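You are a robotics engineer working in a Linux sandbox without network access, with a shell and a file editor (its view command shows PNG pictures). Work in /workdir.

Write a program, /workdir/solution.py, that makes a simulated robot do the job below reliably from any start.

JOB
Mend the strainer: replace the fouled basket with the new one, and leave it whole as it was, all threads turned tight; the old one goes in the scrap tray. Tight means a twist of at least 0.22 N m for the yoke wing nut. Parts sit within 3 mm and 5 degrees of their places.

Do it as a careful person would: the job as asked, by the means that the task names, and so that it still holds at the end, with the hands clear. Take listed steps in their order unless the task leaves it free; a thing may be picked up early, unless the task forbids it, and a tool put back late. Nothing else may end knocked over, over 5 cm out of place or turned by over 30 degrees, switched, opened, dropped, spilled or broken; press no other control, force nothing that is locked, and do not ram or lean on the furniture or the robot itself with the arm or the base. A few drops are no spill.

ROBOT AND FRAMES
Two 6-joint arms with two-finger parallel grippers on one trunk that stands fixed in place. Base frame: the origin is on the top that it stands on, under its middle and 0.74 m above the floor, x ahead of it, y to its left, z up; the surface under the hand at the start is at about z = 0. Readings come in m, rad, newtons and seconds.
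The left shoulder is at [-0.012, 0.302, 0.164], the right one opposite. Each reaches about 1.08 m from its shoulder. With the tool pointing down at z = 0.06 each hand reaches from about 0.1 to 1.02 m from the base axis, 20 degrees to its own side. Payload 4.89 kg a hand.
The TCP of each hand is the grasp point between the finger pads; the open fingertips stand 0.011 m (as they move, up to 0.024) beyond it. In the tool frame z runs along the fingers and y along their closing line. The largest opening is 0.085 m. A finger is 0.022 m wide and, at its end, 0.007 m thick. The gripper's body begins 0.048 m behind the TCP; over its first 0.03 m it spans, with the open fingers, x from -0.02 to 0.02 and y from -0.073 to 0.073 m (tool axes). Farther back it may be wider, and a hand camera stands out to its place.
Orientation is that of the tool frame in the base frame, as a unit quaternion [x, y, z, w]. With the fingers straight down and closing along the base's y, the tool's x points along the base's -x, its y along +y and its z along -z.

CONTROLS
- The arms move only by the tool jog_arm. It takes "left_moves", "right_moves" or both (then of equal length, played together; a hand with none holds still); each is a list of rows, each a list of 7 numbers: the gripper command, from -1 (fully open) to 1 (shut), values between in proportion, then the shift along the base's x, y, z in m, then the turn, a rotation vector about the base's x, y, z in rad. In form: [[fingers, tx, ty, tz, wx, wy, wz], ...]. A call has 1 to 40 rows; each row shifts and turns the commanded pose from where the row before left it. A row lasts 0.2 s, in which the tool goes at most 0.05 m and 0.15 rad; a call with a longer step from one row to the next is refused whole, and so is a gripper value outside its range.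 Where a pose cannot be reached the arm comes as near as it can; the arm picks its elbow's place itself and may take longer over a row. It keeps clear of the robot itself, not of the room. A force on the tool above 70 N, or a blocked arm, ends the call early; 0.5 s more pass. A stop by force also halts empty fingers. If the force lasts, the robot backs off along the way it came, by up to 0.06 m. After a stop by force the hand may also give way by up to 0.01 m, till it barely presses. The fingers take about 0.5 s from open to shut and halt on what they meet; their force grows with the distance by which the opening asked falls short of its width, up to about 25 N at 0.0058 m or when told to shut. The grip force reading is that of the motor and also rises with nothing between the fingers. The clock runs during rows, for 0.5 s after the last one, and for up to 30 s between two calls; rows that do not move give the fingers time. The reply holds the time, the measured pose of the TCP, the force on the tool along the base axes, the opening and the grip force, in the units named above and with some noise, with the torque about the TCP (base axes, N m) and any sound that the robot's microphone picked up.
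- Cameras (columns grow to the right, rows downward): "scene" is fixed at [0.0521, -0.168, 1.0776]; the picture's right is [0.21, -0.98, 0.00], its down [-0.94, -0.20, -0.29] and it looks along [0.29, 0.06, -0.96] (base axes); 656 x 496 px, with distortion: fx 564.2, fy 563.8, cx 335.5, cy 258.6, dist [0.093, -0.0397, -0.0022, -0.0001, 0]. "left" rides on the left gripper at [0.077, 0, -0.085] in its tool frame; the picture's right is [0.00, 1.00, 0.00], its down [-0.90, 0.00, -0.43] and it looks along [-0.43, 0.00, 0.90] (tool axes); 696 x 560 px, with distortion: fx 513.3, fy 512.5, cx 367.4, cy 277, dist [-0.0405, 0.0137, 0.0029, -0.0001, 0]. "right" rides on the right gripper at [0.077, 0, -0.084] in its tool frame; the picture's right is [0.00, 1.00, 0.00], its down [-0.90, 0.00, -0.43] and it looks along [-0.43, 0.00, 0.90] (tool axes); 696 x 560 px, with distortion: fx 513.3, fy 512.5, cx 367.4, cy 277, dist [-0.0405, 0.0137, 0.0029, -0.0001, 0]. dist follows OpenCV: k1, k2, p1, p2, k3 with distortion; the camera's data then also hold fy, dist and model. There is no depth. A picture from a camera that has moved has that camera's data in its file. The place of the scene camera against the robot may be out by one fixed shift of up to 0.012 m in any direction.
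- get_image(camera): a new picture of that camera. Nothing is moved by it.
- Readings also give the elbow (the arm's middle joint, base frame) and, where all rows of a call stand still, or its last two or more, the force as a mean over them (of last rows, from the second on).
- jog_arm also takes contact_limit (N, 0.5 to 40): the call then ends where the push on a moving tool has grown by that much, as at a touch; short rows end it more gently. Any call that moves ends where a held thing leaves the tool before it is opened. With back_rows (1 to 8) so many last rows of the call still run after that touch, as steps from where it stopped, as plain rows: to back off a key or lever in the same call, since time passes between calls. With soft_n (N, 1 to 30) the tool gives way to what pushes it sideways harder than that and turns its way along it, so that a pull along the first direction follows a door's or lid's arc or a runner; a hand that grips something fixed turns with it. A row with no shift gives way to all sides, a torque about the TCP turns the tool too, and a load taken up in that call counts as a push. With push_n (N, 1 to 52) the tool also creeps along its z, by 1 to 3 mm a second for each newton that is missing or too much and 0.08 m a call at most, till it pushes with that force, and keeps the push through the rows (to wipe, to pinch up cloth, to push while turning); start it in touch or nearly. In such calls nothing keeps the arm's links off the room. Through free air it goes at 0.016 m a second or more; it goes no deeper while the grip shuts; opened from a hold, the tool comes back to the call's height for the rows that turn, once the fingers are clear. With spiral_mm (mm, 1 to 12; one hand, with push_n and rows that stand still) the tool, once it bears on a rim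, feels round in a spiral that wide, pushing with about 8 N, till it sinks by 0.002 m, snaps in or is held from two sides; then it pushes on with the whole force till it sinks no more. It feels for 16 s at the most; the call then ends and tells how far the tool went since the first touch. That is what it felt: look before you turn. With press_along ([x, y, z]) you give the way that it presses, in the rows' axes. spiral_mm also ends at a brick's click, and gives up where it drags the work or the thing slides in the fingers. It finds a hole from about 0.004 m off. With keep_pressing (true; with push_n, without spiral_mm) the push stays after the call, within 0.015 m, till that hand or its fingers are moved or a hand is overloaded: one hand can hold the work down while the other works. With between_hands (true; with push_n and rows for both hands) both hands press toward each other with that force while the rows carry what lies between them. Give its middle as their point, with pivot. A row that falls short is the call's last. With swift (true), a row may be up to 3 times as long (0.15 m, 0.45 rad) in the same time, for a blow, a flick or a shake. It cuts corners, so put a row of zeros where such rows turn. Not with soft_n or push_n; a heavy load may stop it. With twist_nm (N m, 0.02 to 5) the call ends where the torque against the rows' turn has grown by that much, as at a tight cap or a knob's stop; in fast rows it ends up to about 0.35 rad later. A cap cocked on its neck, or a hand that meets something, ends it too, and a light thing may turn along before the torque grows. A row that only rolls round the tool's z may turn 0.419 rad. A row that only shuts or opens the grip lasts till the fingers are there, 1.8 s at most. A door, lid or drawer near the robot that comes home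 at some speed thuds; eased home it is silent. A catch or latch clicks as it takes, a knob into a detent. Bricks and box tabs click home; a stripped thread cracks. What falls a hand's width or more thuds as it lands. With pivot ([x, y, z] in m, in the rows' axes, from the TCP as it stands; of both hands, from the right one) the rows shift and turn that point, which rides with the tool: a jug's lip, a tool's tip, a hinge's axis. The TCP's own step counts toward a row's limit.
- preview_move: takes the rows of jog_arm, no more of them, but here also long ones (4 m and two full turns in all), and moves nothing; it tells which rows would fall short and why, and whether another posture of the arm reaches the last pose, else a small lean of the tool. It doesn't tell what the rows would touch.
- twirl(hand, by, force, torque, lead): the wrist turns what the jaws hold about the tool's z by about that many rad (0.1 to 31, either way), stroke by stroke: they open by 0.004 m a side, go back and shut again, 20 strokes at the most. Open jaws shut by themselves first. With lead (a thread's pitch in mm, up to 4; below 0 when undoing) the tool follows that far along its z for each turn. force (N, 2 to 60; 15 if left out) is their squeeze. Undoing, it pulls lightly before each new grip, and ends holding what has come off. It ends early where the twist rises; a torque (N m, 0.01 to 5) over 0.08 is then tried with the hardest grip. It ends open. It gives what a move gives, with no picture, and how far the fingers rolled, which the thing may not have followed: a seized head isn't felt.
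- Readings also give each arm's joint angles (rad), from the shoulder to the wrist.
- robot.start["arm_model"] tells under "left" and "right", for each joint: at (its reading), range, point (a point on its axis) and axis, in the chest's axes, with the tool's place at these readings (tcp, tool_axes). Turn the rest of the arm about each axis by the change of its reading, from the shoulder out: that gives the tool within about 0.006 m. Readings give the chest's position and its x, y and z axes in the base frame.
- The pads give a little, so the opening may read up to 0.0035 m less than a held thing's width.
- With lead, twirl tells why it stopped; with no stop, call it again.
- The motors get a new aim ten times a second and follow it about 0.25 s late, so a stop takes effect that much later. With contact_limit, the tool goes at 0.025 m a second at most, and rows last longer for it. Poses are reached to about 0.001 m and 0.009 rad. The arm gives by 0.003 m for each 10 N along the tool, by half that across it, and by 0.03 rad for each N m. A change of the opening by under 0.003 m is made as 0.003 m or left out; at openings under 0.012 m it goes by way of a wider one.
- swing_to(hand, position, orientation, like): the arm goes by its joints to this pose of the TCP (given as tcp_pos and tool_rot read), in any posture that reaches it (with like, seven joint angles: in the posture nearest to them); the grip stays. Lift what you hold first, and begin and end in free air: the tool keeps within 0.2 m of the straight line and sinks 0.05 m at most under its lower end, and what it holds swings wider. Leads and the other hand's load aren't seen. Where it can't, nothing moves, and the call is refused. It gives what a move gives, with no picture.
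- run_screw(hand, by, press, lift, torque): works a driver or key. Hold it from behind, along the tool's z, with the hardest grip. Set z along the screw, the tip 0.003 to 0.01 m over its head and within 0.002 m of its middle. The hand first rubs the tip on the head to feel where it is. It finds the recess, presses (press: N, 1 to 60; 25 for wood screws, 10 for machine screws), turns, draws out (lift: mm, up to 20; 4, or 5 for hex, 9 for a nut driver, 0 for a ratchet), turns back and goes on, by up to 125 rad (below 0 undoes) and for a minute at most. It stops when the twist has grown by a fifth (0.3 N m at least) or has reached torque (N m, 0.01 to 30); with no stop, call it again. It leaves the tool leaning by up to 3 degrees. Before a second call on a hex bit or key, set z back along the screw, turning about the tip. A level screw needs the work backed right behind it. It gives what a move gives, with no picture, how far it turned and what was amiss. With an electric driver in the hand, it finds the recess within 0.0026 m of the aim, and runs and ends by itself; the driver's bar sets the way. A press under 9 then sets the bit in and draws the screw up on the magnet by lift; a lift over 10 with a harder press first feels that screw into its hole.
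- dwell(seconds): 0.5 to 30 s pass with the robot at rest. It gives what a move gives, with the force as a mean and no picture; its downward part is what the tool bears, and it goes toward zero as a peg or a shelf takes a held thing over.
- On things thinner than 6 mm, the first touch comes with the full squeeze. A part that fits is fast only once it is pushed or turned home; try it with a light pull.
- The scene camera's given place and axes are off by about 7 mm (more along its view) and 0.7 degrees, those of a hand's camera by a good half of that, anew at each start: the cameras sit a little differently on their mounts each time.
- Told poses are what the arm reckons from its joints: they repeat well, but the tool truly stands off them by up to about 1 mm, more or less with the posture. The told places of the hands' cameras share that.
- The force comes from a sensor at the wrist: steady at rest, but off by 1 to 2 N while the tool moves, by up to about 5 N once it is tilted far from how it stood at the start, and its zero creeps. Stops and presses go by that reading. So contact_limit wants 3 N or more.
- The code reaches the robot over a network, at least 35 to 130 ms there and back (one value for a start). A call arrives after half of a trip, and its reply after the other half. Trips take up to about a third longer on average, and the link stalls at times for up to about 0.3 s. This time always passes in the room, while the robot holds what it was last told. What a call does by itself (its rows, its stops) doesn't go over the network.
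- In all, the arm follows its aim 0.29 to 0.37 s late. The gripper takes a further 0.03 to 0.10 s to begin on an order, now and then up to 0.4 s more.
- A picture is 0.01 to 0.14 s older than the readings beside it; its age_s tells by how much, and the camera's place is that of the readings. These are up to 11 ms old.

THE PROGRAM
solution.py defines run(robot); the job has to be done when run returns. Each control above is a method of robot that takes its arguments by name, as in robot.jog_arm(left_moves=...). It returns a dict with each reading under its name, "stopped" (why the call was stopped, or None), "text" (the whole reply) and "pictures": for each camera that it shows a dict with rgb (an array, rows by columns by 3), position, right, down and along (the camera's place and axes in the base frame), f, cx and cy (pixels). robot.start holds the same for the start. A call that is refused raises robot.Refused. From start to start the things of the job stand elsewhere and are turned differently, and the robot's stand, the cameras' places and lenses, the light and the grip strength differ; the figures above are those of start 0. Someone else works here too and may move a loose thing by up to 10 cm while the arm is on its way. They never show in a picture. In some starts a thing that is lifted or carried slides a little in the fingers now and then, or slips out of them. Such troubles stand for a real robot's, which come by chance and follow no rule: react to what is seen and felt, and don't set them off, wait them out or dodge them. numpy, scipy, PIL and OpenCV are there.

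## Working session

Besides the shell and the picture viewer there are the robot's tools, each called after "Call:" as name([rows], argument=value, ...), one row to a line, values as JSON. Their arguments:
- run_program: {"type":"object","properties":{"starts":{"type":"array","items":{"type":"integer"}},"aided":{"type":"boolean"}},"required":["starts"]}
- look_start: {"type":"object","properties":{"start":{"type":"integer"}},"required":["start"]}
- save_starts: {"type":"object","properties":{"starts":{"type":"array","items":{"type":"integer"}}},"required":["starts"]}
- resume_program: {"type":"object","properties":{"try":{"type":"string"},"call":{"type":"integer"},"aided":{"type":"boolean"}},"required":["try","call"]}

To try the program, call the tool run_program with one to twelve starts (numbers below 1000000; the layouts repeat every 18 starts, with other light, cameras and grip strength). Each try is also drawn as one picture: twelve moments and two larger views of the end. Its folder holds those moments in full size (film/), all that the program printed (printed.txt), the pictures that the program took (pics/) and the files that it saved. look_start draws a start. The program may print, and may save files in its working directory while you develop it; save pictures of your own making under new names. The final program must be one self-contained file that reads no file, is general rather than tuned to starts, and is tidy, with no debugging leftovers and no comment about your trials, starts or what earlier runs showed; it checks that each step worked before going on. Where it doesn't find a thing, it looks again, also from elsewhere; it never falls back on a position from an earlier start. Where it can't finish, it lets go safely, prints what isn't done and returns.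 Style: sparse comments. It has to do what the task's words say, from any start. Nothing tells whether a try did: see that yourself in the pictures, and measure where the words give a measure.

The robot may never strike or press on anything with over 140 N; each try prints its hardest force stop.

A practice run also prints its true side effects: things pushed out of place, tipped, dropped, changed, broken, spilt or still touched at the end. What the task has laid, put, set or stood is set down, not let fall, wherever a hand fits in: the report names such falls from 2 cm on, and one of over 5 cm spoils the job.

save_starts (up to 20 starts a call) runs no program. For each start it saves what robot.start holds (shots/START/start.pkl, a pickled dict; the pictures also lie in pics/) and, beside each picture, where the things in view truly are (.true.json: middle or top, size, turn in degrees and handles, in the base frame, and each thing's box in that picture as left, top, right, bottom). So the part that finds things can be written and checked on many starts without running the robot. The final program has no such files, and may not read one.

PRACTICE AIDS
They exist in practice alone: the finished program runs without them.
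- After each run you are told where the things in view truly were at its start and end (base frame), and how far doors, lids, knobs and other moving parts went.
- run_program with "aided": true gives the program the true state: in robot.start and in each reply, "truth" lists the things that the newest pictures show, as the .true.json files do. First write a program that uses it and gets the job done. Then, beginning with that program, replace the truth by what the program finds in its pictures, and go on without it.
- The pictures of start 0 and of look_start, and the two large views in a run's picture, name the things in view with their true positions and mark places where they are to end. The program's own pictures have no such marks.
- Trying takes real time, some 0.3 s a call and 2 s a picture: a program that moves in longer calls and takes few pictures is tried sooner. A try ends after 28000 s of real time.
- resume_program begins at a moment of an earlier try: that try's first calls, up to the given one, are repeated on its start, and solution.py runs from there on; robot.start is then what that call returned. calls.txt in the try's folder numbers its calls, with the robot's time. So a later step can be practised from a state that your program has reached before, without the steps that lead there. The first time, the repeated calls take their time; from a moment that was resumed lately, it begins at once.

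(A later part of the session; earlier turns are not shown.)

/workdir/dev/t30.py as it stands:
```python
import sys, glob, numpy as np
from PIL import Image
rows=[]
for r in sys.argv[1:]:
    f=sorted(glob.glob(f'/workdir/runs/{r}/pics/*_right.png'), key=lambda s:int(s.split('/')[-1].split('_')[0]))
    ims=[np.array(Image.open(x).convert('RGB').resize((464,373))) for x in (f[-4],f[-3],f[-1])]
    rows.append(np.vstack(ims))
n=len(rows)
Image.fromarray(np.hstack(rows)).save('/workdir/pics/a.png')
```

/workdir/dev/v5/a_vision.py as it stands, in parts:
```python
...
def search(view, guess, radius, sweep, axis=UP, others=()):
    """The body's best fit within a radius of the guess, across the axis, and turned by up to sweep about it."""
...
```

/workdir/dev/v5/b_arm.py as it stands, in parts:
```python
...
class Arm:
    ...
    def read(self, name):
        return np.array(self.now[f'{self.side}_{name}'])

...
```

```bash
cd /workdir; python3 dev/t30.py 033_start163 033_start165 033_start167; cp pics/a.png pics/a1.png; python3 dev/t30.py 033_start169 033_start171 033_start173; cp pics/a.png pics/a2.png; cat src/b_arm.py; cat src/z_dev.py
```

```text
# ---------------------------------------------------------------- moving

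SHOULDER, WRIST = 0.1333, 0.242
HAND_BALLS = np.array([(0.08, 0, -0.095, 0.028), (0, 0.05, -0.062, 0.024), (0, -0.05, -0.062, 0.024),
                       (0, 0, -0.082, 0.036), (0, 0, -0.13, 0.045), (0, 0, -0.19, 0.05), (0, 0, -WRIST, 0.06)])


class Trouble(Exception):
    """A step did not work out."""


class FellShort(Trouble):
    """The arm did not get to where it was sent."""


def pointing(yaw, pitch=0.0):
    return turn(0, 0, yaw) @ turn(0, pitch, 0) @ DOWN


def wrist(p, R):
    return p - WRIST * R[:, 2]


class Arm:
    """One arm. p and R are its measured pose, aim_p and aim_R the commanded one.

    least_swing is the angle of the first joint below which its housing would touch something."""

    def __init__(self, robot, side):
        self.robot, self.side, self.now, self.grip = robot, side, robot.start, -1.0
        self.base = np.array(robot.start['arm_model'][side]['point'][0][:2])
        self.aim_p, self.aim_R = self.p, self.R
        self.least_swing = -PI

    def read(self, name):
        return np.array(self.now[f'{self.side}_{name}'])

    @property
    def p(self):
        return self.read('tcp_pos')

    @property
    def R(self):
        return Rot.from_quat(self.read('tool_rot')).as_matrix()

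    @property
    def width(self):
        return float(self.read('width'))

    def swing(self, centre):
        """The first joint's angle with the wrist's centre at this place."""
        out = centre[..., :2] - self.base
        return heading(out) - np.arcsin(SHOULDER / np.maximum(norm(out), SHOULDER))

    def wrist_axes(self, centre, along):
        """The axes of the fourth and the fifth joint, for the tool pointing along this line."""
        fourth = turn(0, 0, self.swing(centre))[:, 1]
        return fourth, unit(np.cross(fourth, along))

    def roll(self, p, R):
        """The last joint's angle at this tool pose."""
        return -heading(self.wrist_axes(wrist(p, R), R[:, 2])[1] @ R)

    def balls(self, p, R):
        """Centres and radii of balls that cover the hand behind the fingers, the wrist and the forearm's end."""
        fourth, fifth = self.wrist_axes(wrist(p, R), R[:, 2])
        joint = wrist(p, R) + 0.1 * fifth - np.outer([0, 0.07, 0.14], fourth)
        return np.vstack([HAND_BALLS[:, :3] @ R.T + p, joint]), np.r_[HAND_BALLS[:, 3], 0.06, 0.06, 0.065]

    def mind(self, points):
        """Sets least_swing for obstacles at these points; the housing is a level capsule out to the shoulder."""
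        out = points[:, :2] - self.base
        far, girth = norm(out), np.sqrt(np.maximum(0.09 ** 2 - (points[:, 2] - 0.164) ** 2, 0))
        along = np.sqrt(np.clip(far ** 2 - girth ** 2, 1e-6, SHOULDER ** 2))
        angles = heading(out) - np.arcsin(np.clip((far ** 2 + along ** 2 - girth ** 2) / (2 * far * along), -1, 1))
        self.least_swing = max(angles[(girth > 0) & (far < SHOULDER + girth)], default=-PI)

    def swung(self, centre):
        """The place of the wrist's centre, carried round the arm's base as far as least_swing asks."""
        foot = np.r_[self.base, 0]
        return foot + turn(0, 0, max(0.0, self.least_swing - self.swing(centre))) @ (centre - foot)

    def row(self, shift=(0, 0, 0), spin=(0, 0, 0)):
        return [float(x) for x in (self.grip, *shift, *spin)]

    def miss(self, pose):
        return np.hypot(norm(pose[0] - self.p), 0.1 * norm(rotvec(pose[1] @ self.R.T)))

    def send(self, rows, **options):
        """Plays the rows and tells why they were stopped, if they were."""
        for i in range(0, len(rows), 40):
            self.now = self.robot.jog_arm(**{f'{self.side}_moves': rows[i:i + 40]}, **options)
            path = [(self.aim_p, self.aim_R)]
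            for step in np.repeat(rows[i:i + 40], 10, axis=0) / 10:
                path.append((path[-1][0] + step[1:4], turn(step[4:]) @ path[-1][1]))
            self.aim_p, self.aim_R = path[-1]
            stopped = self.now['stopped']
            if stopped:
                self.aim_p, self.aim_R = min(path, key=self.miss) if "row's line" in stopped else (self.p, self.R)
                return stopped
            if self.miss(path[-1]) > 0.03:
                break
        return None

    def rows(self, poses, step=0.045, angle=0.14):
        rows, p, R = [], self.aim_p, self.aim_R
        for next_p, next_R in poses:
            shift, spin = next_p - p, rotvec(next_R @ R.T)
            count = int(max(norm(shift) / step, norm(spin) / angle)) + 1
            rows += [self.row(shift / count, spin / count)] * count
            p, R = next_p, next_R
        return rows

    def route(self, p, R, height):
        """Poses that take the wrist to a height, round the arm's base and the trunk's pole, and down to the pose."""
        poses = (self.aim_p, self.aim_R), (p, R)
        rises = [UP * max(0.0, height - wrist(*pose)[2]) for pose in poses]
        start, end = (wrist(*pose) + rise for pose, rise in zip(poses, rises))
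        path = np.linspace(start, end, 200)
        for centre, radius in ((self.base, 0.24), (np.zeros(2), 0.21)):
            radius = min(radius, norm(start[:2] - centre), norm(end[:2] - centre))
            out = path[:, :2] - centre
            path[:, :2] = centre + out * np.maximum(1, radius / norm(out))[:, None]
        run = np.r_[0, np.cumsum(norm(np.diff(path, axis=0)) + 1e-9)]
        roll, end_roll = (self.roll(*pose) for pose in poses)
        lean = R[:, 2] - self.aim_R[:, 2]
        angle = np.hypot(self.swing(end) - self.swing(start) - end_roll + roll, norm(lean))
        count = int(max((run[-1] + WRIST * norm(lean)) / 0.043, angle / 0.13)) + 1
        route = [(self.aim_p + rises[0], self.aim_R)] * 2 * bool(rises[0][2] > 0.005)
        for s in np.arange(1, count) / count:
            centre = self.swung(np.array([np.interp(s * run[-1], run, c) for c in path.T]))
            z = unit(self.aim_R[:, 2] + s * lean)
            x = turn(z * (roll + s * (end_roll - roll))) @ self.wrist_axes(centre, z)[1]
            route.append((centre + WRIST * z, np.column_stack([x, np.cross(z, x), z])))
        return route + [(p + rises[1], R)] * 2 * bool(rises[1][2]) + [(p, R)]

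    def reaches(self, p, R, back):
        """Whether the arm can come to this pose along the tool's axis, from so far back."""
        route = self.route(p - back * R[:, 2], R, 0.5)
        rows = self.rows([*route[:-1:2], *((p - s * R[:, 2], R) for s in np.linspace(back, 0, 6))], 1.0, 1.0)
        return 'every row is in reach' in self.robot.preview_move(**{f'{self.side}_moves': rows[:40]})['text']

    def move(self, *poses, step=0.045):
        """Goes through the poses in free air, and keeps the record of the commanded pose true."""
        stopped = self.send(self.rows(poses, step) + [self.row()])
        if stopped:
            raise Trouble(stopped)
        if self.miss((self.aim_p, self.aim_R)) > 0.006:
            self.aim_p, self.aim_R = self.p, self.R
            raise FellShort('the arm fell short')
        self.aim_p = self.aim_p + (self.p - self.aim_p) * [0.15, 0.15, 0.5]
        self.aim_R = turn(rotvec(self.R @ self.aim_R.T) * [0.08, 0.08, 0.5]) @ self.aim_R

    def travel(self, p, R, height):
        """Follows the route; if the robot's own body bars that, goes by the joints to above the pose."""
        try:
            self.move(*self.route(p, R, height))
        except FellShort:
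            high = p + UP * max(0.0, height + 0.05 - wrist(p, R)[2])
            posture = np.r_[self.swing(wrist(p, R)), -0.24, 0, 1.63, 1.39, 1.57, self.roll(p, R)]
            self.now = self.robot.swing_to(hand=self.side, position=high.tolist(), like=posture.tolist(),
                                           orientation=Rot.from_matrix(R).as_quat().tolist())
            self.aim_p, self.aim_R = self.p, self.R
            self.move((p, R))

    def above(self, z):
        """The commanded pose at another height."""
        return np.r_[self.aim_p[:2], z], self.aim_R

    def feel(self, p, R, limit=4.0):
        """Goes to the pose, or until the tool touches something; tells whether it did."""
        return bool(self.send(self.rows([(p, R)], step=0.004), contact_limit=limit))

    def feel_to(self, z, limit=4.0):
        return self.feel(*self.above(z), limit)

    def feel_round(self):
        """Presses down in a small spiral, to find the way in."""
        self.send([self.row()] * 2, push_n=6, spiral_mm=3)
        self.aim_p, self.aim_R = self.p - UP * 0.002, self.R

    def twist(self):
        """The torque about the vertical; a mean, as single readings chatter under load."""
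        readings = [self.read('moment')[2]]
        for _ in range(3):
            self.send([self.row()])
            readings.append(self.read('moment')[2])
        return np.mean(readings)

    def open_to(self, width):
        self.grip = float(np.clip(1 - 2 * width / 0.085, -1, 1))
        return self.row()

    def spin(self, angle, rise=0.0, step=0.4):
        count = int(abs(angle) / step) + 1
        return [self.row((0, 0, rise / count), (0, 0, angle / count))] * count


# ================================================================ DEV
import pickle, functools, time, traceback
np.set_printoptions(precision=1, suppress=True, linewidth=200)
_LOG = open('log.txt', 'w', buffering=1)
_J = {}
def L(*a): print(f"[{_J['job'].arm.now['clock']:6.1f} c{_J['calls']}]", *a, file=_LOG)
def _b(b): return f"{b.p*1000} y{np.degrees(b.yaw):.1f} t{np.degrees(b.tilt):.1f} s{b.score:.2f}/{b.seen:.0f}"
def _truth(name, b):
    key = {'wing nut': 'yoke wing nut', 'yoke': 'clamp yoke', 'lid': 'strainer lid', 'pot': 'strainer pot'}.get(name, name)
    T = [t for t in _J.get('truth') or [] if 'centre' in t and (t['name'] == key or (key == 'fouled basket' and 'basket' in t['name'] and 'new' not in t['name']))]
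    if not T: return ''
    t = min(T, key=lambda t: norm(b.middle - t['centre']))
    return f" | err {(b.middle - t['centre'])*1000} a{np.degrees(wrap(b.yaw-np.radians(t['yaw']),PI)):.0f} tilt{t.get('tilt')}"
class _Robot:
    def __init__(s, r): s.r = r; s.start = r.start; s.Refused = r.Refused
    def jog_arm(s, **k):
        _J['calls'] += 1
        _J['jog'] = _J['calls']; o = s.r.jog_arm(**k); rows = k.get('right_moves')
        if not rows: print('   left', o['left_tcp_pos'], o['left_joint angles'], o['left_elbow'], o['stopped'], [x[:160] for x in o['text'].split('\n') if x and not x.startswith(('left','right','chest','clock','stopped'))], file=_LOG)
        else:
            d = np.sum(rows, 0)
            print(f"   {_J['calls']} t{o['clock']:.1f} n{len(rows)} g{rows[-1][0]:.1f} d{d[1:4]*1000} w{d[4:]*57.3} {[(a,b) for a,b in k.items() if 'moves' not in a] or ''} -> p{np.array(o['right_tcp_pos'])*1000} F{np.array(o.get('right_mean force',o['right_contact_force']))} M{o['right_moment'][2]:.2f} w{o['right_width']*1000:.1f} j {o['right_joint angles'][0]:.2f} {o['right_joint angles'][6]:.2f}", (o['stopped'] or '')[:90], [x[:160] for x in o['text'].split('\n') if x and not x.startswith(('left','right_','right joints','chest','clock','stopped'))] or '', file=_LOG)
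        return o
    def swing_to(s, **k):
        _J['calls'] += 1
        try: o = s.r.swing_to(**k)
        except s.Refused as e: L('!! swing_to refused', str(e)[:200]); raise
        _J['jog'] = _J['calls']; L('SWING_TO', np.array(o['right_tcp_pos'])*1000, o['right_joint angles'], o['stopped']); return o
    def preview_move(s, **k):
        _J['calls'] += 1
        o = s.r.preview_move(**k)
        if 'every row' not in o['text']: L('preview', o['text'][:130].replace('\n', ' '))
        return o
    def get_image(s, **k):
        _J['calls'] += 1
        o = s.r.get_image(**k); _J['truth'] = o.get('truth'); _J['pic'] = o['pictures'][k['camera']]
        return o
def _wrap(name, after=None):
    f = getattr(Job, name)
    @functools.wraps(f)
    def g(self, *a, **k):
        if not after: L('>>', name, *[getattr(x, 'name', '') for x in a if isinstance(x, Part)])
        try: r = f(self, *a, **k)
        except Trouble as e:
            L('!!', name, e); raise
        if after: after(self, r, *a)
        return r
    setattr(Job, name, g)
def _looked(job, v):
    _J['n'] += 1; a = job.arm
    pickle.dump(dict(pic=_J['pic'], pos=a.p, quat=a.read('tool_rot'), width=a.width, truth=_J['truth'], error=job.camera.error, bias=job.camera.bias, table=job.camera.table), open(f"v{_J['n']:03d}.pkl", 'wb'))
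    L('look', _J['n'])
_wrap('look', _looked)
_wrap('see_pot', lambda j, r, v: L('  pot', _b(j.pot), _truth('pot', j.pot), 'studs', [(f"{(s.p-j.pot.world([x*MM,0,0]))[:2]*1000}", round(float(s.score), 2)) for s, x in zip(j.studs, (58, -58))]))
_wrap('see', lambda j, r, v, part, *a: L('  see', part.name, r, _b(part.body), _truth(part.name, part.body)))
_wrap('see_held', lambda j, r, v: L('  held', _b(j.held.body), 'rel', j.in_hand[0]*1000, np.degrees(rotvec(j.in_hand[1] @ DOWN)), _truth(j.held.name, j.held.body)))
_wrap('calibrate', lambda j, r, s: L('  camera', j.camera.error*1000, j.camera.bias*1000, *['\n      ' + _b(p.body) + _truth(p.name, p.body) for p in j.parts if p.body]))
_wrap('choose_place', lambda j, r, *a: L('  place', _b(r), 'room', j.room(r.middle), 'lean', round(np.degrees(np.arccos(-j.holding_at(r)[1][2, 2]))), 'least', round(j.arm.least_swing, 2)))
_wrap('map_table', lambda j, r, *a: L('  clutter', [(b.corners.min(0)*1000, b.corners.max(0)*1000) for b in j.clutter]))
_wrap('see_tray', lambda j, r, v: L('  tray', r, _b(j.tray), _truth('scrap tray', j.tray)))
_wrap('choose_grasp', lambda j, r, p, c: L('  grasp', tuple(p.grip), r[0]*1000, 'z', r[1][:, 2]*10, 'x', r[1][:, 0]*10, 'least', round(j.arm.least_swing, 2)))
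_wrap('hunt', lambda j, r, v, p, a: len(a) > 1 and L('  hunt', [(f'{b.middle*1000}', round(np.degrees(b.tilt)), round(float(b.score), 2)) for b in r[:3]]))
_wrap('inspect', lambda j, r, p, *a: L('  inspect', _b(r), _truth(p.name, r)))
_wrap('settle', lambda j, r, p, *a: L('  SETTLE', p.name, 'seated' * bool(p.seated), _b(p.body), _truth(p.name, p.body)))
for _n in 'survey find seize lift set_down fit unscrew screw_down tighten leave let_go recover'.split(): _wrap(_n)
_attempt = Job.attempt
def _att(self, action, *parts):
    _J['step'] += 1
    L('== step', _J['step'], action.__name__, *[p.name for p in parts])
    if _J['step'] < FIRST: return True
    if _J['step'] > LAST: return False
    d = dict(self.__dict__); d.pop('robot'); d.pop('arm')
    def enc(o):
        if isinstance(o, Body): return ('B', [k for k, v in globals().items() if v is o.shape and k.isupper()][0], o.p, o.R, o.play)
        return o
    pickle.dump(dict(calls=_J['jog'], grip=self.arm.grip, aim=(self.arm.aim_p, self.arm.aim_R), bias=self.camera.bias, pot=enc(self.pot), tray=enc(self.tray), bare=self.bare, clutter=[b.corners/MM for b in self.clutter], wall=self.wall, error=self.camera.error, table=self.camera.table, parts=[(enc(p.body), p.seated) for p in self.parts]), open(f"state{_J['step']:02d}.pk", 'wb'))
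    return _attempt(self, action, *parts)
Job.attempt = _att
def run(robot):
    _J.update(calls=0, n=0, step=0)
    job = _J['job'] = Job(_Robot(robot))
    try:
        if STATE:
            import base64, zlib
            s = pickle.loads(zlib.decompress(base64.b64decode(STATE)))
            dec = lambda o: o and Body(globals()[o[1]], *o[2:])
            job.pot = dec(s['pot']); job.tray = dec(s['tray']); job.bare = s['bare']; job.clutter = [Body(Shape(hidden=[c]), np.zeros(3)) for c in s['clutter']]; job.camera.error = s['error']; job.camera.table = s['table']; job.arm.grip = s['grip']; job.arm.aim_p, job.arm.aim_R = s['aim']; job.camera.bias = s['bias']; _J['calls'] = _J['jog'] = s['calls']
            job.place_pot(job.pot); job.wall = s.get('wall') or min([b.corners[:, 0].min() + 0.26 for b in job.clutter], default=0.55)
            for p, (b, seated) in zip(job.parts, s['parts']): p.body, p.seated = dec(b), seated
            Job.clear_start = lambda self: None
        job.run()
    except Exception:
        traceback.print_exc(file=_LOG); raise
    L('end cpu', round(time.process_time()))
```

View /workdir/pics/a1.png

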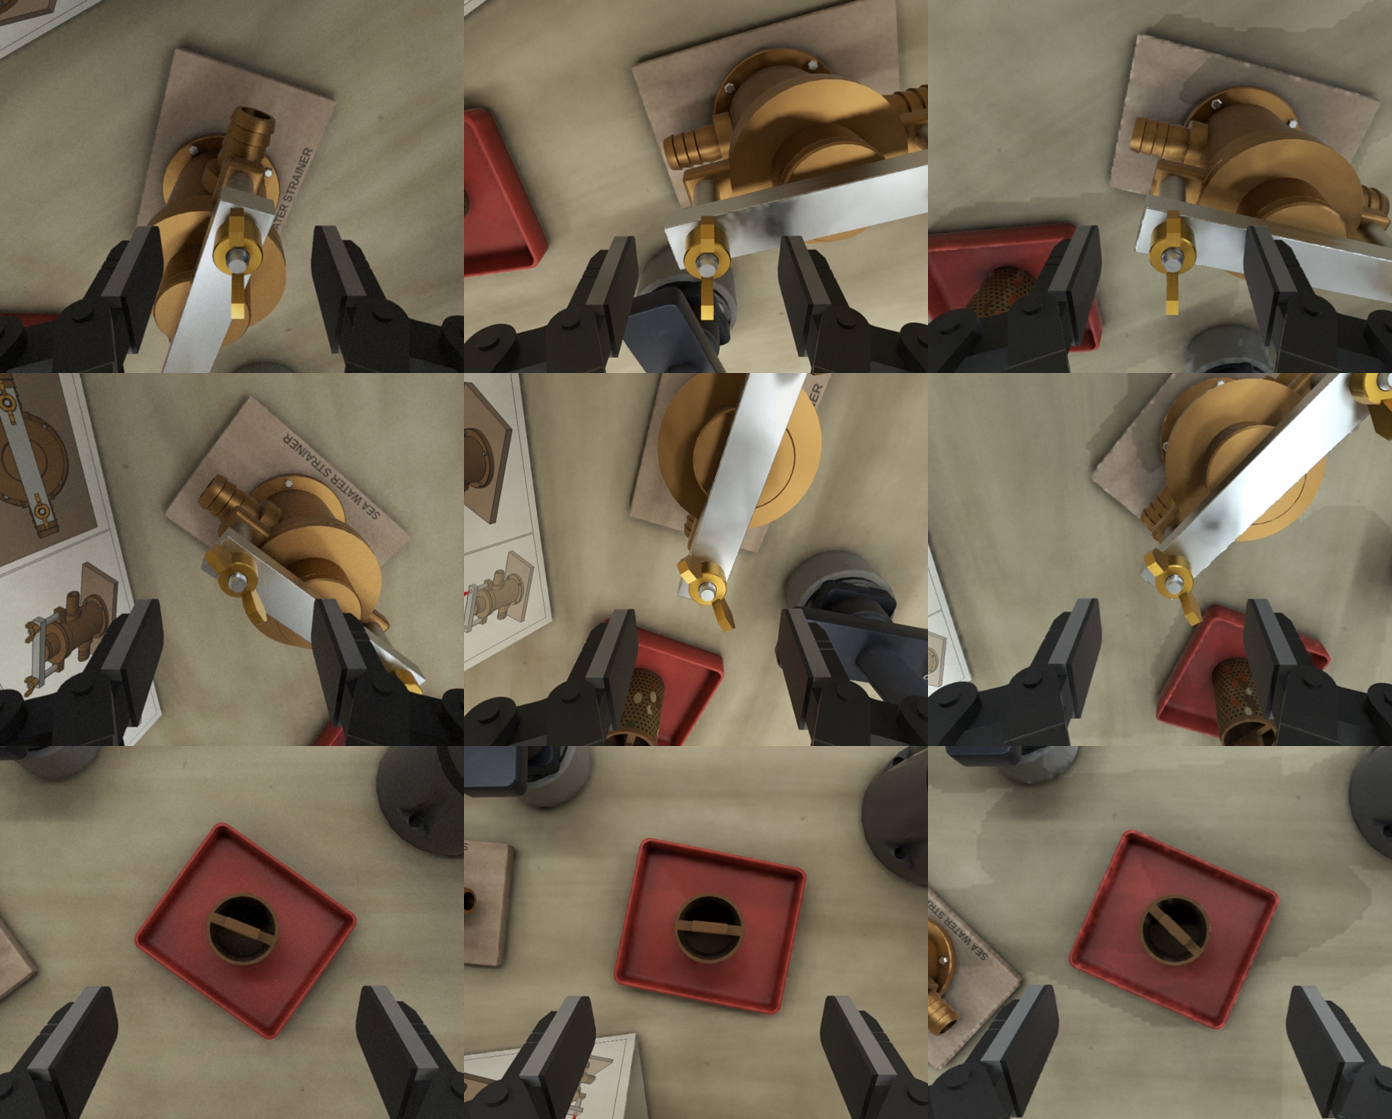

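View /workdir/pics/a2.png

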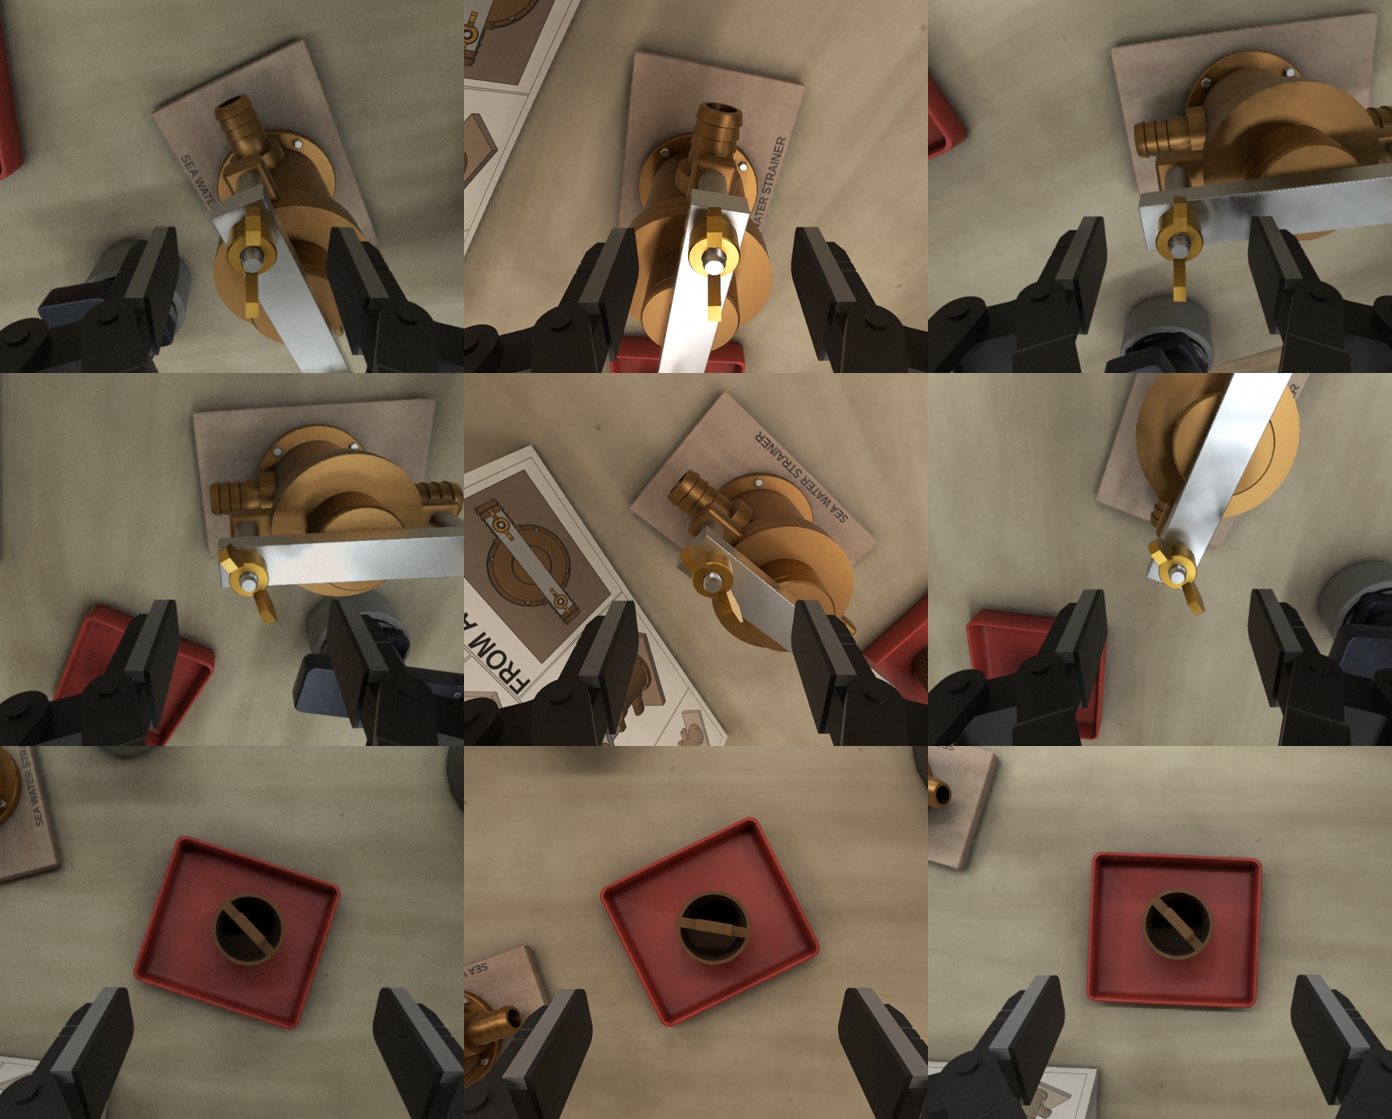

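```bash
cd /workdir; grep -l "has moved\|not where it was" runs/02[0-9]*/printed.txt runs/031*/printed.txt | head -40; grep -h "has moved\|not where it was" runs/028*/printed.txt
```

```text
runs/020_start48/printed.txt
runs/022_start78/printed.txt
runs/022_start82/printed.txt
runs/025_start105/printed.txt
runs/025_start90/printed.txt
runs/025_start92/printed.txt
runs/025_start94/printed.txt
runs/025_start98/printed.txt
runs/027_start109/printed.txt
runs/027_start110/printed.txt
runs/027_start112/printed.txt
runs/027_start114/printed.txt
runs/027_start118/printed.txt
runs/027_start119/printed.txt
runs/028_start120/printed.txt
runs/028_start125/printed.txt
runs/028_start128/printed.txt
runs/031_start144/printed.txt
runs/031_start160/printed.txt
install: the lid has moved
scrap: the tray has moved
install: the wing nut has moved
```

```bash
cd /workdir; cat runs/031_start147/printed.txt | head -30; grep -n "SETTLE\|!!\|== step\|DROP\|drop" runs/031_start147/log.txt | cut -c1-220 | head -60; cat dev/t25.py; cat dev/t26.py
```

```text
remove: dropped
remove: stopped in row 6 (right hand): the held thing left the tool; the commanded pose is now the measured one
remove: stopped in row 4 (right hand): the held thing left the tool; the commanded pose is now the measured one
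remove: the yoke is out of reach
remove: the yoke is out of reach
install: the new basket is not in its place yet
install: the yoke is out of reach
install: the yoke is out of reach
install: the yoke is out of reach
install: the yoke is out of reach
install: the yoke is out of reach
install: the yoke is out of reach
install: the yoke is out of reach
install: the yoke is out of reach
install: the yoke is out of reach
install: the yoke is out of reach
Not done: put on the yoke; put on the wing nut; put on the wing nut; tighten the wing nut; tighten the wing nut; check that the fouled basket is in the tray
4:[   9.4 c2] == step 1 survey
29:[  61.2 c18] == step 2 remove wing nut
82:[ 166.7 c63] DROP wing nut [ 244.8 -213.3  235.5] from pot 0.12253578538970494
102:[ 210.7 c76]   SETTLE wing nut  [ 207.5 -157.3   14. ] y59.6 t0.0 s0.50/1342  | err [-0.5  0.7 -1.5] a1 tilt0
131:[ 245.7 c96] == step 3 remove wing nut
195:[ 356.0 c147] == step 4 remove yoke
233:[ 424.6 c172]   SETTLE yoke  [157.5  -3.6   8.2] y145.7 t9.3 s0.00/0  | err [-0.5  0.3 -0. ] a1 tilt11
254:[ 454.3 c186] !! set_down stopped in row 4 (right hand): the held thing left the tool; the commanded pose is now the measured one
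273:[ 510.8 c198]   SETTLE yoke  [167.8 -26.3   1.2] y172.0 t3.7 s0.00/0  | err [-1.2  0.   1.1] a-0 tilt0
278:[ 522.3 c200] !! choose_grasp the yoke is out of reach
279:[ 522.3 c200] !! seize the yoke is out of reach
297:[ 572.3 c211]   SETTLE yoke  [167.7 -26.5   1.3] y172.0 t3.9 s0.00/0  | err [-1.2 -0.1  1.2] a-0 tilt0
302:[ 582.7 c213] !! choose_grasp the yoke is out of reach
303:[ 582.7 c213] !! seize the yoke is out of reach
321:[ 632.5 c224]   SETTLE yoke  [167.9 -25.1   1.2] y172.0 t2.4 s0.00/0  | err [-1.1  0.6  1.1] a-0 tilt0
322:[ 632.5 c224] == step 5 remove lid
353:[ 666.2 c243] == step 6 scrap fouled basket
385:[ 699.6 c262] == step 7 install new basket
437:[ 806.1 c300]   SETTLE new basket  [ 319.3 -413.2    0. ] y-96.9 t0.0 s0.00/0  | err [-0.7  0.8 -0.7] a0 tilt0
467:[ 861.8 c319] == step 8 install lid
497:[ 892.0 c338] == step 9 install yoke
502:[ 896.4 c340] !! choose_grasp the yoke is out of reach
503:[ 896.4 c340] !! seize the yoke is out of reach
520:[ 946.5 c351]   SETTLE yoke  [167.7 -26.4   1.3] y172.0 t3.5 s0.00/0  | err [-1.2 -0.1  1.2] a-0 tilt0
525:[ 956.4 c353] !! choose_grasp the yoke is out of reach
526:[ 956.4 c353] !! seize the yoke is out of reach
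543:[ 999.6 c364]   SETTLE yoke  [167.8 -25.    1.2] y172.0 t2.3 s0.00/0  | err [-1.2  0.8  1.1] a-0 tilt0
548:[1009.7 c366] !! choose_grasp the yoke is out of reach
549:[1009.7 c366] !! seize the yoke is out of reach
566:[1059.8 c377]   SETTLE yoke  [167.6 -26.4   1.3] y-8.0 t4.0 s0.00/0  | err [-1.3 -0.   1.2] a-0 tilt0
571:[1071.4 c379] !! choose_grasp the yoke is out of reach
572:[1071.4 c379] !! seize the yoke is out of reach
589:[1120.7 c390]   SETTLE yoke  [167.6 -26.4   1.3] y172.0 t4.2 s0.00/0  | err [-1.3  0.   1.1] a-0 tilt0
594:[1131.6 c392] !! choose_grasp the yoke is out of reach
595:[1131.6 c392] !! seize the yoke is out of reach
612:[1181.7 c403]   SETTLE yoke  [167.8 -25.1   1.3] y172.0 t2.7 s0.00/0  | err [-1.2  0.6  1.2] a-0 tilt0
617:[1192.7 c405] !! choose_grasp the yoke is out of reach
618:[1192.7 c405] !! seize the yoke is out of reach
635:[1240.6 c416]   SETTLE yoke  [167.6 -26.2   1.2] y172.0 t3.0 s0.00/0  | err [-1.3  0.1  1.1] a0 tilt0
640:[1251.7 c418] !! choose_grasp the yoke is out of reach
641:[1251.7 c418] !! seize the yoke is out of reach
658:[1301.7 c429]   SETTLE yoke  [167.6 -26.2   1.4] y172.0 t3.4 s0.00/0  | err [-1.3  0.1  1.3] a0 tilt0
663:[1313.3 c431] !! choose_grasp the yoke is out of reach
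664:[1313.3 c431] !! seize the yoke is out of reach
681:[1363.3 c442]   SETTLE yoke  [167.8 -26.2   1.1] y172.0 t2.8 s0.00/0  | err [-1.1  0.1  1. ] a-0 tilt0
686:[1374.1 c444] !! choose_grasp the yoke is out of reach
687:[1374.1 c444] !! seize the yoke is out of reach
704:[1424.2 c455]   SETTLE yoke  [167.8 -25.1   1.4] y171.9 t2.5 s0.00/0  | err [-1.1  0.6  1.3] a-0 tilt0
709:[1436.0 c457] !! choose_grasp the yoke is out of reach
710:[1436.0 c457] !! seize the yoke is out of reach
from vv import *
import sys
ims=[]
for a in sys.argv[1:]:
    run,n=a.split(':'); v=loadr(f'/workdir/runs/{run}/v{int(n):03d}.pkl'); ims.append(draw(v,[],1,text=a))
mont(ims,min(3,len(ims)) if len(ims)!=4 else 2)
# offline grasp coverage for random dropped poses
from vv import *
import types
exec(''.join(open(f'/workdir/src/{n}.py').read() for n in ('b_arm','c_job')))
st=pickle.load(open('/workdir/shots/0/start.pkl','rb'))
np.set_printoptions(precision=0)
def job(f):
    s=pickle.load(open(f,'rb')); j=Job(types.SimpleNamespace(start=st)); dec=lambda o:o and Body(globals()[o[1]],*o[2:])
    j.pot=dec(s['pot']); j.tray=dec(s['tray']); j.bare=s['bare']; j.clutter=[Body(Shape(hidden=[c]),np.zeros(3)) for c in s['clutter']]
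    j.place_pot(j.pot); j.wall=min([b.corners[:,0].min()+0.26 for b in j.clutter],default=.55)
    for p,(b,se) in zip(j.parts,s['parts']): p.body,p.seated=dec(b),se
    j.arm.reaches=lambda p,R,b: norm(wrist(p,R)[:2]-j.arm.base)>0.2 and norm(wrist(p,R)[:2])>0.15 and j.arm.swing(wrist(p,R))<1.3
    return j
if __name__=='__main__':
  rng=np.random.default_rng(0)
  C={0:('state03',[(0,0),(90,0),(122,0),(180,0)]),2:('state05',[(0,0),(90,0)]),3:('state06',[(0,0),(128,0),(180,0)]),5:('state07',[(90,0)])}
  for k in map(int,sys.argv[1]):
    name,poses=C[k]
    for pose in poses:
        out=[];t0=time.time()
        for f in sorted(glob.glob(f'/workdir/runs/022_*/{name}.pk')):
            for _ in range(6):
                j=job(f); part=j.parts[k]; part.seated=False
                while True:
                    a=rng.uniform(0,2*PI); spot=j.pot.p+np.array([np.cos(a),np.sin(a),0])*rng.uniform(0.05,0.25)
                    b=Body(part.shape,np.zeros(3),turn(0,0,rng.uniform(0,7))@Rot.from_euler('XZ',pose,degrees=True).as_matrix()).resting(spot)
                    if (j.pot.gaps(np.c_[b.corners[:,:2],np.full(len(b.corners),MM)])<0).any(): b=b.moved(UP*0.012)
                    part.lost=True
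                    if j.gaps(b.world(part.shape.skin)).min()>-0.0005 and norm(spot[:2]-j.arm.base)>0.11 and spot[0]>0.03: break
                part.lost=False; part.body=b
                try:
                    p,R=j.choose_grasp(part,lambda p,R:0); r=f"g{part.grips.index(part.grip)}"
                    j.held=part; j.in_hand=((b.p-p)@R,R.T@b.R)
                    try:
                        pl=j.choose_place(j.free_spots(),[0] if j.held_squarely() else [PI] if part.grip.axis==ROUGH else [0,0.35,0.75,1.57,2,PI]); r+='S' if j.held_squarely() else f"t{np.degrees(pl.tilt):.0f}"
                    except Trouble: r+='NOPLACE'
                except Trouble: r=f"NONE{j.pot.local(b.middle)[:2]*1000}"
                out.append(r)
        print(part.name,pose,f'{time.time()-t0:.0f}s',len(out),{x:out.count(x) for x in sorted(set(out))},flush=True)
```

```bash
cd /workdir; grep -n "look" runs/031_start147/log.txt | sed -n '36,44p'; grep -n "  pot" runs/031_start147/log.txt | tail -1; grep -n "  tray" runs/031_start147/log.txt | tail -1; for r in 120 125 128; do echo == $r; grep -B12 -A40 "has moved" runs/028_start$r/log.txt | grep -v "^   [0-9]" | cut -c1-200 | head -40; done
```

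```text
260:[ 464.4 c190] look 36
263:[ 466.1 c192] look 37
267:[ 501.9 c194] look 38
269:[ 506.4 c196] look 39
271:[ 510.8 c198] look 40
275:[ 522.3 c200] look 41
284:[ 525.9 c203] look 42
287:[ 527.6 c205] look 43
291:[ 563.4 c207] look 44
693:[1377.8 c447]   pot [ 146.8 -137.9    0. ] y84.8 t0.0 s0.62/1439  | err [-1.2  1.1 -0. ] a1 tilt0 studs [('[ 0.3 -0.1]', 0.37), ('[ 0.4 -0.1]', 0.36)]
373:[ 687.9 c255]   tray True [180.7 179.5  -1.3] y78.8 t0.0 s0.82/673  | err [-0.3  0.5 -1.3] a1 tilt0
== 120
[ 511.4 c227] look 49
[ 511.4 c227]   pot [ 181.7 -187.1    0. ] y22.1 t0.0 s0.61/3204  | err [-0.3 -0.1 -0. ] a0 tilt0 studs [('[0.2 0.1]', 0.41), ('[0. 0.]', 0.44)]
[ 511.4 c227]   see new basket True [ 181.3 -187.7   24. ] y-157.4 t0.0 s0.38/1361  | err [-0.7 -0.7 -0.7] a-0 tilt0
[ 511.4 c227] == step 8 install lid
[ 515.8 c229] look 50
[ 515.8 c229]   see lid True [ 336.1 -270.4    0. ] y-98.3 t0.0 s0.65/871  | err [-0.9 -0.4  0. ] a-0 tilt0
[ 515.8 c229] >> seize lid
[ 515.8 c230]   grasp (1, (0, 0, 0.03), 0.01, 0.048, 0.07) [ 336.1 -270.4   41.6] z [ -0.   0. -10.] x [-1.4 -9.9  0. ] least -0.02
[ 521.0 c232] look 51
[ 521.0 c232]   see lid True [ 275.7 -307.9    0. ] y-98.3 t0.0 s0.49/2349  | err [-0.3  0.1  0. ] a-8 tilt0
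[ 521.0 c232] !! seize the lid has moved
[ 521.0 c232] >> recover
[ 525.6 c234] >> find lid
[ 529.7 c236] look 52
[ 529.7 c236]   pot [ 181.3 -187.7    0. ] y22.1 t0.0 s0.66/1943  | err [-0.7 -0.7 -0. ] a0 tilt0 studs [('[0.2 0.1]', 0.33), ('[0.1 0.1]', 0.46)]
[ 531.6 c238] look 53
[ 531.6 c238]   hunt [('[ 260.1 -318.3   20.5]', 0, 0.7), ('[ 263.8 -315.2   27. ]', 20, 0.41), ('[ 263.2 -316.8   18. ]', 180, 0.44)]
[ 565.5 c240] look 54
[ 569.9 c242] look 55
[ 574.3 c244] look 56
[ 574.3 c244]   inspect [ 260.8 -318.     0.1] y-50.7 t0.8 s0.63/4231  | err [-0.4  0.1  0.1] a39 tilt0
[ 574.3 c244]   SETTLE lid  [ 260.8 -318.     0.4] y-50.7 t0.8 s0.00/0  | err [-0.4  0.1  0.4] a39 tilt0
[ 585.9 c246] look 57
[ 585.9 c246]   see lid True [ 260.6 -318.3    0.4] y-50.7 t0.8 s0.70/917  | err [-0.6 -0.2  0.4] a39 tilt0
[ 585.9 c246] >> seize lid
[ 585.9 c247] preview right hand would fall short: row 12, 13, 14, 15, 16, 17 (row 12: the arm would meet the robot's body; short by 0.005 m and 0.0 rad
[ 585.9 c248]   grasp (3, (0, 0, 0.03), 0.01, 0.048, 0.07) [ 262.3 -316.1   41.7] z [-1.8 -1.7 -9.7] x [-7.5 -6.1  2.5] least -0.01
[ 590.0 c250] look 58
[ 590.0 c250]   see lid True [ 261.1 -317.6    0.4] y-50.7 t0.8 s0.54/2008  | err [-0.2  0.5  0.4] a39 tilt0
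[ 593.7 c253] look 59
[ 593.7 c253]   see lid True [ 261.4 -317.7    0.4] y-50.7 t0.8 s0.50/2532  | err [0.2 0.4 0.4] a39 tilt0
[ 596.8 c255] >> lift lid
[ 599.3 c258]   place [ 335. -275.    0.] y-80.8 t0.0 s0.00/0 room 0.0579535 lean 15 least -0.01
[ 599.3 c258] >> set_down
[ 604.1 c260] look 60
== 125
== 128
[ 694.8 c323] look 66
[ 694.8 c323]   pot [ 253.7 -211.2    0. ] y50.3 t0.0 s0.50/1950  | err [-0.3 -0.2 -0. ] a0 tilt0 studs [('[-0.2  0.1]', 0.37), ('[-0.1 -0.1]', 0.42)]
[ 694.8 c323]   see wing nut True [ 216.5 -255.8  171. ] y-78.3 t0.0 s0.52/693  | err [-0.5  0.2 -0.5] a-0 tilt0
[ 694.8 c323] == step 11 install wing nut
[ 699.6 c325] look 67
[ 699.6 c325]   see wing nut True [418.5 130.    0. ] y-129.9 t0.0 s0.59/296  | err [-0.5 -0.  -0.5] a0 tilt0
[ 699.6 c325] >> seize wing nut
[ 699.6 c326]   grasp (1, (0, 0, 0.006), 0.004, 0.018, 0.056) [418.5 130.   26.5] z [ -0.   0. -10.] x [-6.4 -7.7 -0. ] least -0.45
[ 704.2 c328] look 68
[ 704.2 c328]   see wing nut True [468.9  80.7   0. ] y-133.1 t0.0 s0.65/745  | err [-0.1 -0.3 -0.5] a-0 tilt0
[ 704.2 c328] !! seize the wing nut has moved
[ 704.2 c328] >> recover
[ 708.9 c330] >> find wing nut
[ 712.9 c332] look 69
[ 712.9 c332]   pot [ 252.6 -211.4    0. ] y50.2 t0.0 s0.65/993  | err [-1.4 -0.4 -0. ] a0 tilt0 studs [('[ 0.3 -0. ]', 0.26), ('[0.3 0.2]', 0.4)]
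[ 715.7 c334] look 70
[ 715.7 c334]   hunt [('[468.5  80.6  10.2]', 0, 0.4), ('[469.1  80.4  12. ]', 180, 0.28), ('[468.8  81.3  14.1]', 45, 0.26)]
[ 729.5 c336] look 71
[ 734.0 c338] look 72
[ 738.5 c340] look 73
[ 738.5 c340]   inspect [468.9  80.3  -1.7] y47.1 t0.0 s0.55/1307  | err [-0.1 -0.7 -2.2] a0 tilt0
[ 738.5 c340]   SETTLE wing nut  [468.9  80.3   0. ] y47.1 t0.0 s0.00/0  | err [-0.1 -0.7 -0.5] a0 tilt0
[ 748.0 c342] look 74
[ 748.0 c342]   see wing nut True [468.4  80.7   0. ] y46.9 t0.0 s0.39/321  | err [-0.6 -0.3 -0.5] a-0 tilt0
[ 748.0 c342] >> seize wing nut
[ 748.0 c343]   grasp (1, (0, 0, 0.006), 0.004, 0.018, 0.056) [468.9  81.2  28. ] z [ 1.7  1.8 -9.7] x [-6.6 -7.1 -2.5] least -0.44
[ 752.9 c345] look 75
[ 752.9 c345]   see wing nut True [468.8  80.7   0. ] y46.8 t0.0 s0.63/699  | err [-0.2 -0.3 -0.5] a-0 tilt0
[ 756.9 c348] look 76
[ 756.9 c348]   see wing nut True [469.2  81.    0. ] y46.9 t0.0 s0.61/907  | err [ 0.2 -0.  -0.5] a-0 tilt0
[ 759.5 c350] >> lift wing nut
[ 761.9 c352] >> fit wing nut
[ 766.8 c355] look 77
[ 766.8 c355]   held [ 267.2 -165.1  211.2] y118.1 t0.8 s0.00/0 rel [ 7.1  0.1 26.7] [-0.1 13.7 -0.4]  | err [ 0.2  0.7 -0.3] a0 tilt1
[ 766.8 c355]   pot [ 253.6 -211.2    0. ] y50.3 t0.0 s0.43/725  | err [-0.4 -0.2 -0. ] a0 tilt0 studs [('[-0. -0.]', 0.51), ('[0. 0.]', 0.0)]
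```

```bash
cd /workdir; cat runs/031_start158/printed.txt; grep -n "SETTLE\|!!\|== step\|DROP\|grasp\|place" runs/031_start158/log.txt | cut -c1-260 | sed -n 1,70p
```

```text
remove: dropped
remove: dropped
remove: the lid has left the fingers
remove: the lid has left the fingers
remove: the lid has left the fingers
remove: the fingers missed the lid
remove: the lid has left the fingers
remove: the fingers missed the lid
remove: the lid has left the fingers
remove: the fingers missed the lid
remove: the lid has left the fingers
Not done: take off the lid; put the fouled basket in the tray; put on the new basket; put on the lid; put on the yoke; put on the wing nut; put on the wing nut; tighten the wing nut; tighten the wing nut; check that the fouled basket is in the tray
4:[   8.8 c2] == step 1 survey
29:[  60.6 c18] == step 2 remove wing nut
32:[  60.6 c19]   grasp (1, (0, 0, 0.006), 0.004, 0.018, 0.056) [216.2  10.1 197.5] z [  0.   0. -10.] x [-4.6 -8.9  0. ] least -3.14
72:[ 156.6 c54]   place [340. -95.   0.] y62.7 t0.0 s0.00/0 room 0.079906985 lean 0 least -3.14
87:[ 171.6 c63] == step 3 remove wing nut
90:[ 171.6 c64]   grasp (1, (0, 0, 0.006), 0.004, 0.018, 0.056) [162.2 -93.4 197.5] z [  0.   0. -10.] x [4.6 8.9 0. ] least -3.14
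130:[ 266.8 c99]   place [370.  70.   0.] y-117.4 t0.0 s0.00/0 room 0.069999985 lean 0 least -3.14
132:[ 270.8 c100] DROP wing nut [370.4  70.8 236.8] from pot 0.21268843574920615
152:[ 306.3 c113]   SETTLE wing nut  [371.   75.4   0. ] y46.8 t0.0 s0.00/0  | err [ 1.   0.4 -0.5] a-0 tilt0
153:[ 306.3 c113] == step 4 remove yoke
155:[ 306.3 c114]   grasp (1, (0, 0, 0.006), 0.004, 0.022, 0.045) [189.1 -43.4 185.3] z [  0.   0. -10.] x [-4.6 -8.9  0. ] least -3.14
169:[ 326.0 c123]   place [ 315. -360.    0.] y62.7 t0.0 s0.00/0 room 0.074922495 lean 0 least -3.14
184:[ 337.7 c132] == step 5 remove lid
186:[ 337.7 c133]   grasp (1, (0, 0, 0.03), 0.01, 0.048, 0.07) [189.6 -42.4 160.6] z [  0.   0. -10.] x [-4.6 -8.9  0. ] least -3.14
200:[ 351.2 c142]   place [ 420. -440.    0.] y-27.2 t0.0 s0.00/0 room 0.121891476 lean 0 least -3.14
202:[ 354.0 c143] DROP lid [ 259.1 -164.4  251.7] from pot 0.14073866547915057
221:[ 405.2 c155]   SETTLE lid  [ 272.7 -349.    40. ] y16.4 t180.0 s0.00/0  | err [ 1.7 -0.  -0. ] a23 tilt180
230:[ 417.9 c162]   grasp (3, (0, 0, 0.003), 0.001, 0.061, 0.08) [ 277.9 -356.4   52.9] z [-3.   3.7 -8.8] x [ 5.5 -6.8 -4.8] least -3.14
242:[ 432.8 c170] !! lift the lid has left the fingers
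261:[ 470.4 c182]   SETTLE lid  [ 267.4 -343.6   40. ] y161.2 t180.0 s0.00/0  | err [ 1.4  0.4 -0. ] a-12 tilt180
270:[ 483.3 c189]   grasp (3, (0, 0, 0.003), 0.001, 0.061, 0.08) [ 271.  -352.2   52.9] z [-2.1  4.3 -8.8] x [ 3.8 -7.9 -4.8] least -3.14
282:[ 497.9 c197] !! lift the lid has left the fingers
303:[ 537.2 c211]   SETTLE lid  [ 263.2 -338.2   40. ] y99.7 t180.0 s0.00/0  | err [ 1.2 -0.2 -0. ] a-74 tilt180
317:[ 550.9 c223]   grasp (3, (0, 0, 0.003), 0.001, 0.061, 0.08) [ 265.6 -342.5   54.6] z [-1.3  2.1 -9.7] x [ 5.2 -8.2 -2.5] least -3.14
329:[ 565.9 c231] !! lift the lid has left the fingers
350:[ 606.5 c245]   SETTLE lid  [ 252.4 -344.5   40. ] y55.7 t180.0 s0.00/0 
360:[ 618.9 c253]   grasp (3, (0, 0, 0.003), 0.001, 0.061, 0.08) [ 256.9 -352.2   52.9] z [-2.6  4.  -8.8] x [ 4.8 -7.4 -4.8] least -3.14
370:[ 632.5 c260] !! seize the fingers missed the lid
389:[ 670.6 c272]   SETTLE lid  [ 251.1 -340.1   40. ] y173.9 t180.0 s0.00/0 
405:[ 683.6 c286]   grasp (3, (0, 0, 0.003), 0.001, 0.061, 0.08) [ 256.4 -347.2   52.9] z [-3.   3.7 -8.8] x [ 5.5 -6.8 -4.8] least -3.14
417:[ 698.8 c294] !! lift the lid has left the fingers
438:[ 738.4 c308]   SETTLE lid  [ 236.3 -340.2   40. ] y-106.7 t180.0 s0.00/0  | err [ 0.3 -0.2  0. ] a81 tilt180
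464:[ 751.2 c332]   grasp (3, (0, 0, 0.003), 0.001, 0.061, 0.08) [ 246.4 -349.1   49.7] z [-5.6  4.5 -7. ] x [-5.4  4.4  7.2] least -3.14
474:[ 767.0 c339] !! seize the fingers missed the lid
493:[ 802.7 c351]   SETTLE lid  [ 205.8 -314.4   40. ] y157.3 t180.0 s0.00/0  | err [ 0.8  0.6 -0. ] a-9 tilt180
542:[ 814.3 c398]   grasp (3, (0, 0, 0.003), 0.001, 0.061, 0.08) [ 207.4 -311.    54.6] z [-1.  -2.3 -9.7] x [ 3.7  8.9 -2.5] least -3.14
554:[ 830.7 c406] !! lift the lid has left the fingers
573:[ 874.6 c418]   SETTLE lid  [ 213.9 -319.2   40. ] y59.2 t180.0 s0.00/0  | err [0.9 0.8 0. ] a76 tilt180
615:[ 886.3 c458]   grasp (3, (0, 0, 0.003), 0.001, 0.061, 0.08) [ 216.1 -316.1   54.6] z [-1.3 -2.1 -9.7] x [ 4.9  8.3 -2.5] least -3.14
625:[ 901.5 c465] !! seize the fingers missed the lid
644:[ 942.4 c477]   SETTLE lid  [ 225.4 -325.9   40. ] y56.1 t180.0 s0.00/0  | err [ 0.4  0.1 -0. ] a74 tilt180
686:[ 953.6 c517]   grasp (3, (0, 0, 0.003), 0.001, 0.061, 0.08) [ 226.2 -321.9   54.6] z [-0.5 -2.4 -9.7] x [ 1.9  9.5 -2.5] least -3.14
698:[ 969.3 c525] !! lift the lid has left the fingers
```

```bash
cd /workdir; cat > /tmp/st.py <<'E'
import glob,re,collections
for name in ['lid','yoke','fouled basket','new basket','wing nut']:
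    print('=====',name)
    for f in sorted(glob.glob('/workdir/runs/0*/log.txt')):
        L=open(f).read().split('\n'); out=[]; on=False
        for l in L:
            if ('DROP '+name) in l or 'held thing left' in l and '!!' in l: on=True; out.append('|'+('D' if 'DROP' in l else 'S'))
            m=re.search(r'SETTLE '+name+r' .*? t([\d.]+)',l)
            if m and on: out.append(str(round(float(m.group(1)))))
            if '== step' in l: on=False
        s=' '.join(out)
        s=re.sub(r'(\|[DS] ?)+(?=\||$)','',s)
        if s.strip(): print(f.split('/')[-2], s)
E
python3 /tmp/st.py
```

```text
===== lid
025_start101 |D 12 7
025_start105 |D 13
025_start90 |D 0
025_start91 |D 1 |S 1
025_start95 |D 127 128 128 127 127 127 127 127 127
025_start99 |D 1
027_start108 |D 1
027_start109 |D 15 |D 1
027_start111 |D 25
027_start114 |D 40
027_start116 |D 1 |D 17
027_start118 |D 6
028_start121 |S 1
031_start152 |D 1 |S 1
031_start155 |D 180 180 0
031_start157 |D 1 |S 0
031_start158 |D 180 180 180 180 180 180 180 180 180
031_start160 |D 1
031_start161 |D 0
===== yoke
025_start105 |D 0 88 90 90 90 14 85 0 0
025_start92 |D 8 9 90 90 11 90 90 9 90
025_start94 |D 60
025_start96 |D 1
025_start97 |D 9 7 7 8 8 8 9 9 7
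025_start98 |D 0
027_start108 |D 6
027_start109 |D 0
027_start110 |D 90 90 4 |D 7
027_start111 |D 0 |D 9
027_start112 |D 0 6
027_start113 |D 6
027_start115 |D 0
027_start116 |D 90 90 2
027_start117 |D 1 
027_start118 |D 6 1
028_start122 |S 0
031_start144 |D 4
031_start147 |S 4 4 2
031_start149 |D 17
031_start152 |D 90 90 9 |D 3
031_start153 |D 0
031_start155 |D 5 |D 82 90 90 3
031_start156 |D 1
031_start157 |D 7
===== fouled basket
025_start90 |D 100 100 100 100 101 100 100 100 83
025_start91 |D 0 
027_start117 |D 0 
027_start119 |D 87 87 87 87 87 86 87 87 87
031_start148 |D 0 
031_start160 |D 128
031_start161 |D 90 107
===== new basket
025_start99 |D 89
027_start110 |D 0
027_start111 |D 89 0
027_start114 |D 0
027_start117 |D 91 0 |S 0
027_start118 |D 0
031_start148 |S 92 0 
===== wing nut
025_start92 |D 0
025_start93 |D 0
025_start96 |D 0 0
025_start98 |D 0 0 0 0 0 0
027_start108 |D 0 |D 0
027_start109 |D 0
027_start112 |D 0 |D 0 |D 0
027_start113 |D 0
027_start114 |D 0 |D 0
027_start115 |D 0 |D 93 91 90 91 92 0 |D 95 0
027_start116 |S 0 |D 122 122 122 90 0
027_start117 |D 0
027_start118 |D 0
027_start119 |D 0
028_start124 |S 0
031_start144 |D 0 |D 0 0
031_start147 |D 0 
031_start148 |D 0 |D 92 |S 94 0
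031_start149 |D 0 |D 0 0
031_start153 |D 0 |D 0
031_start156 |D 0 |D 0
031_start157 |D 0 
031_start158 |D 0
031_start161 |D 122 90
```

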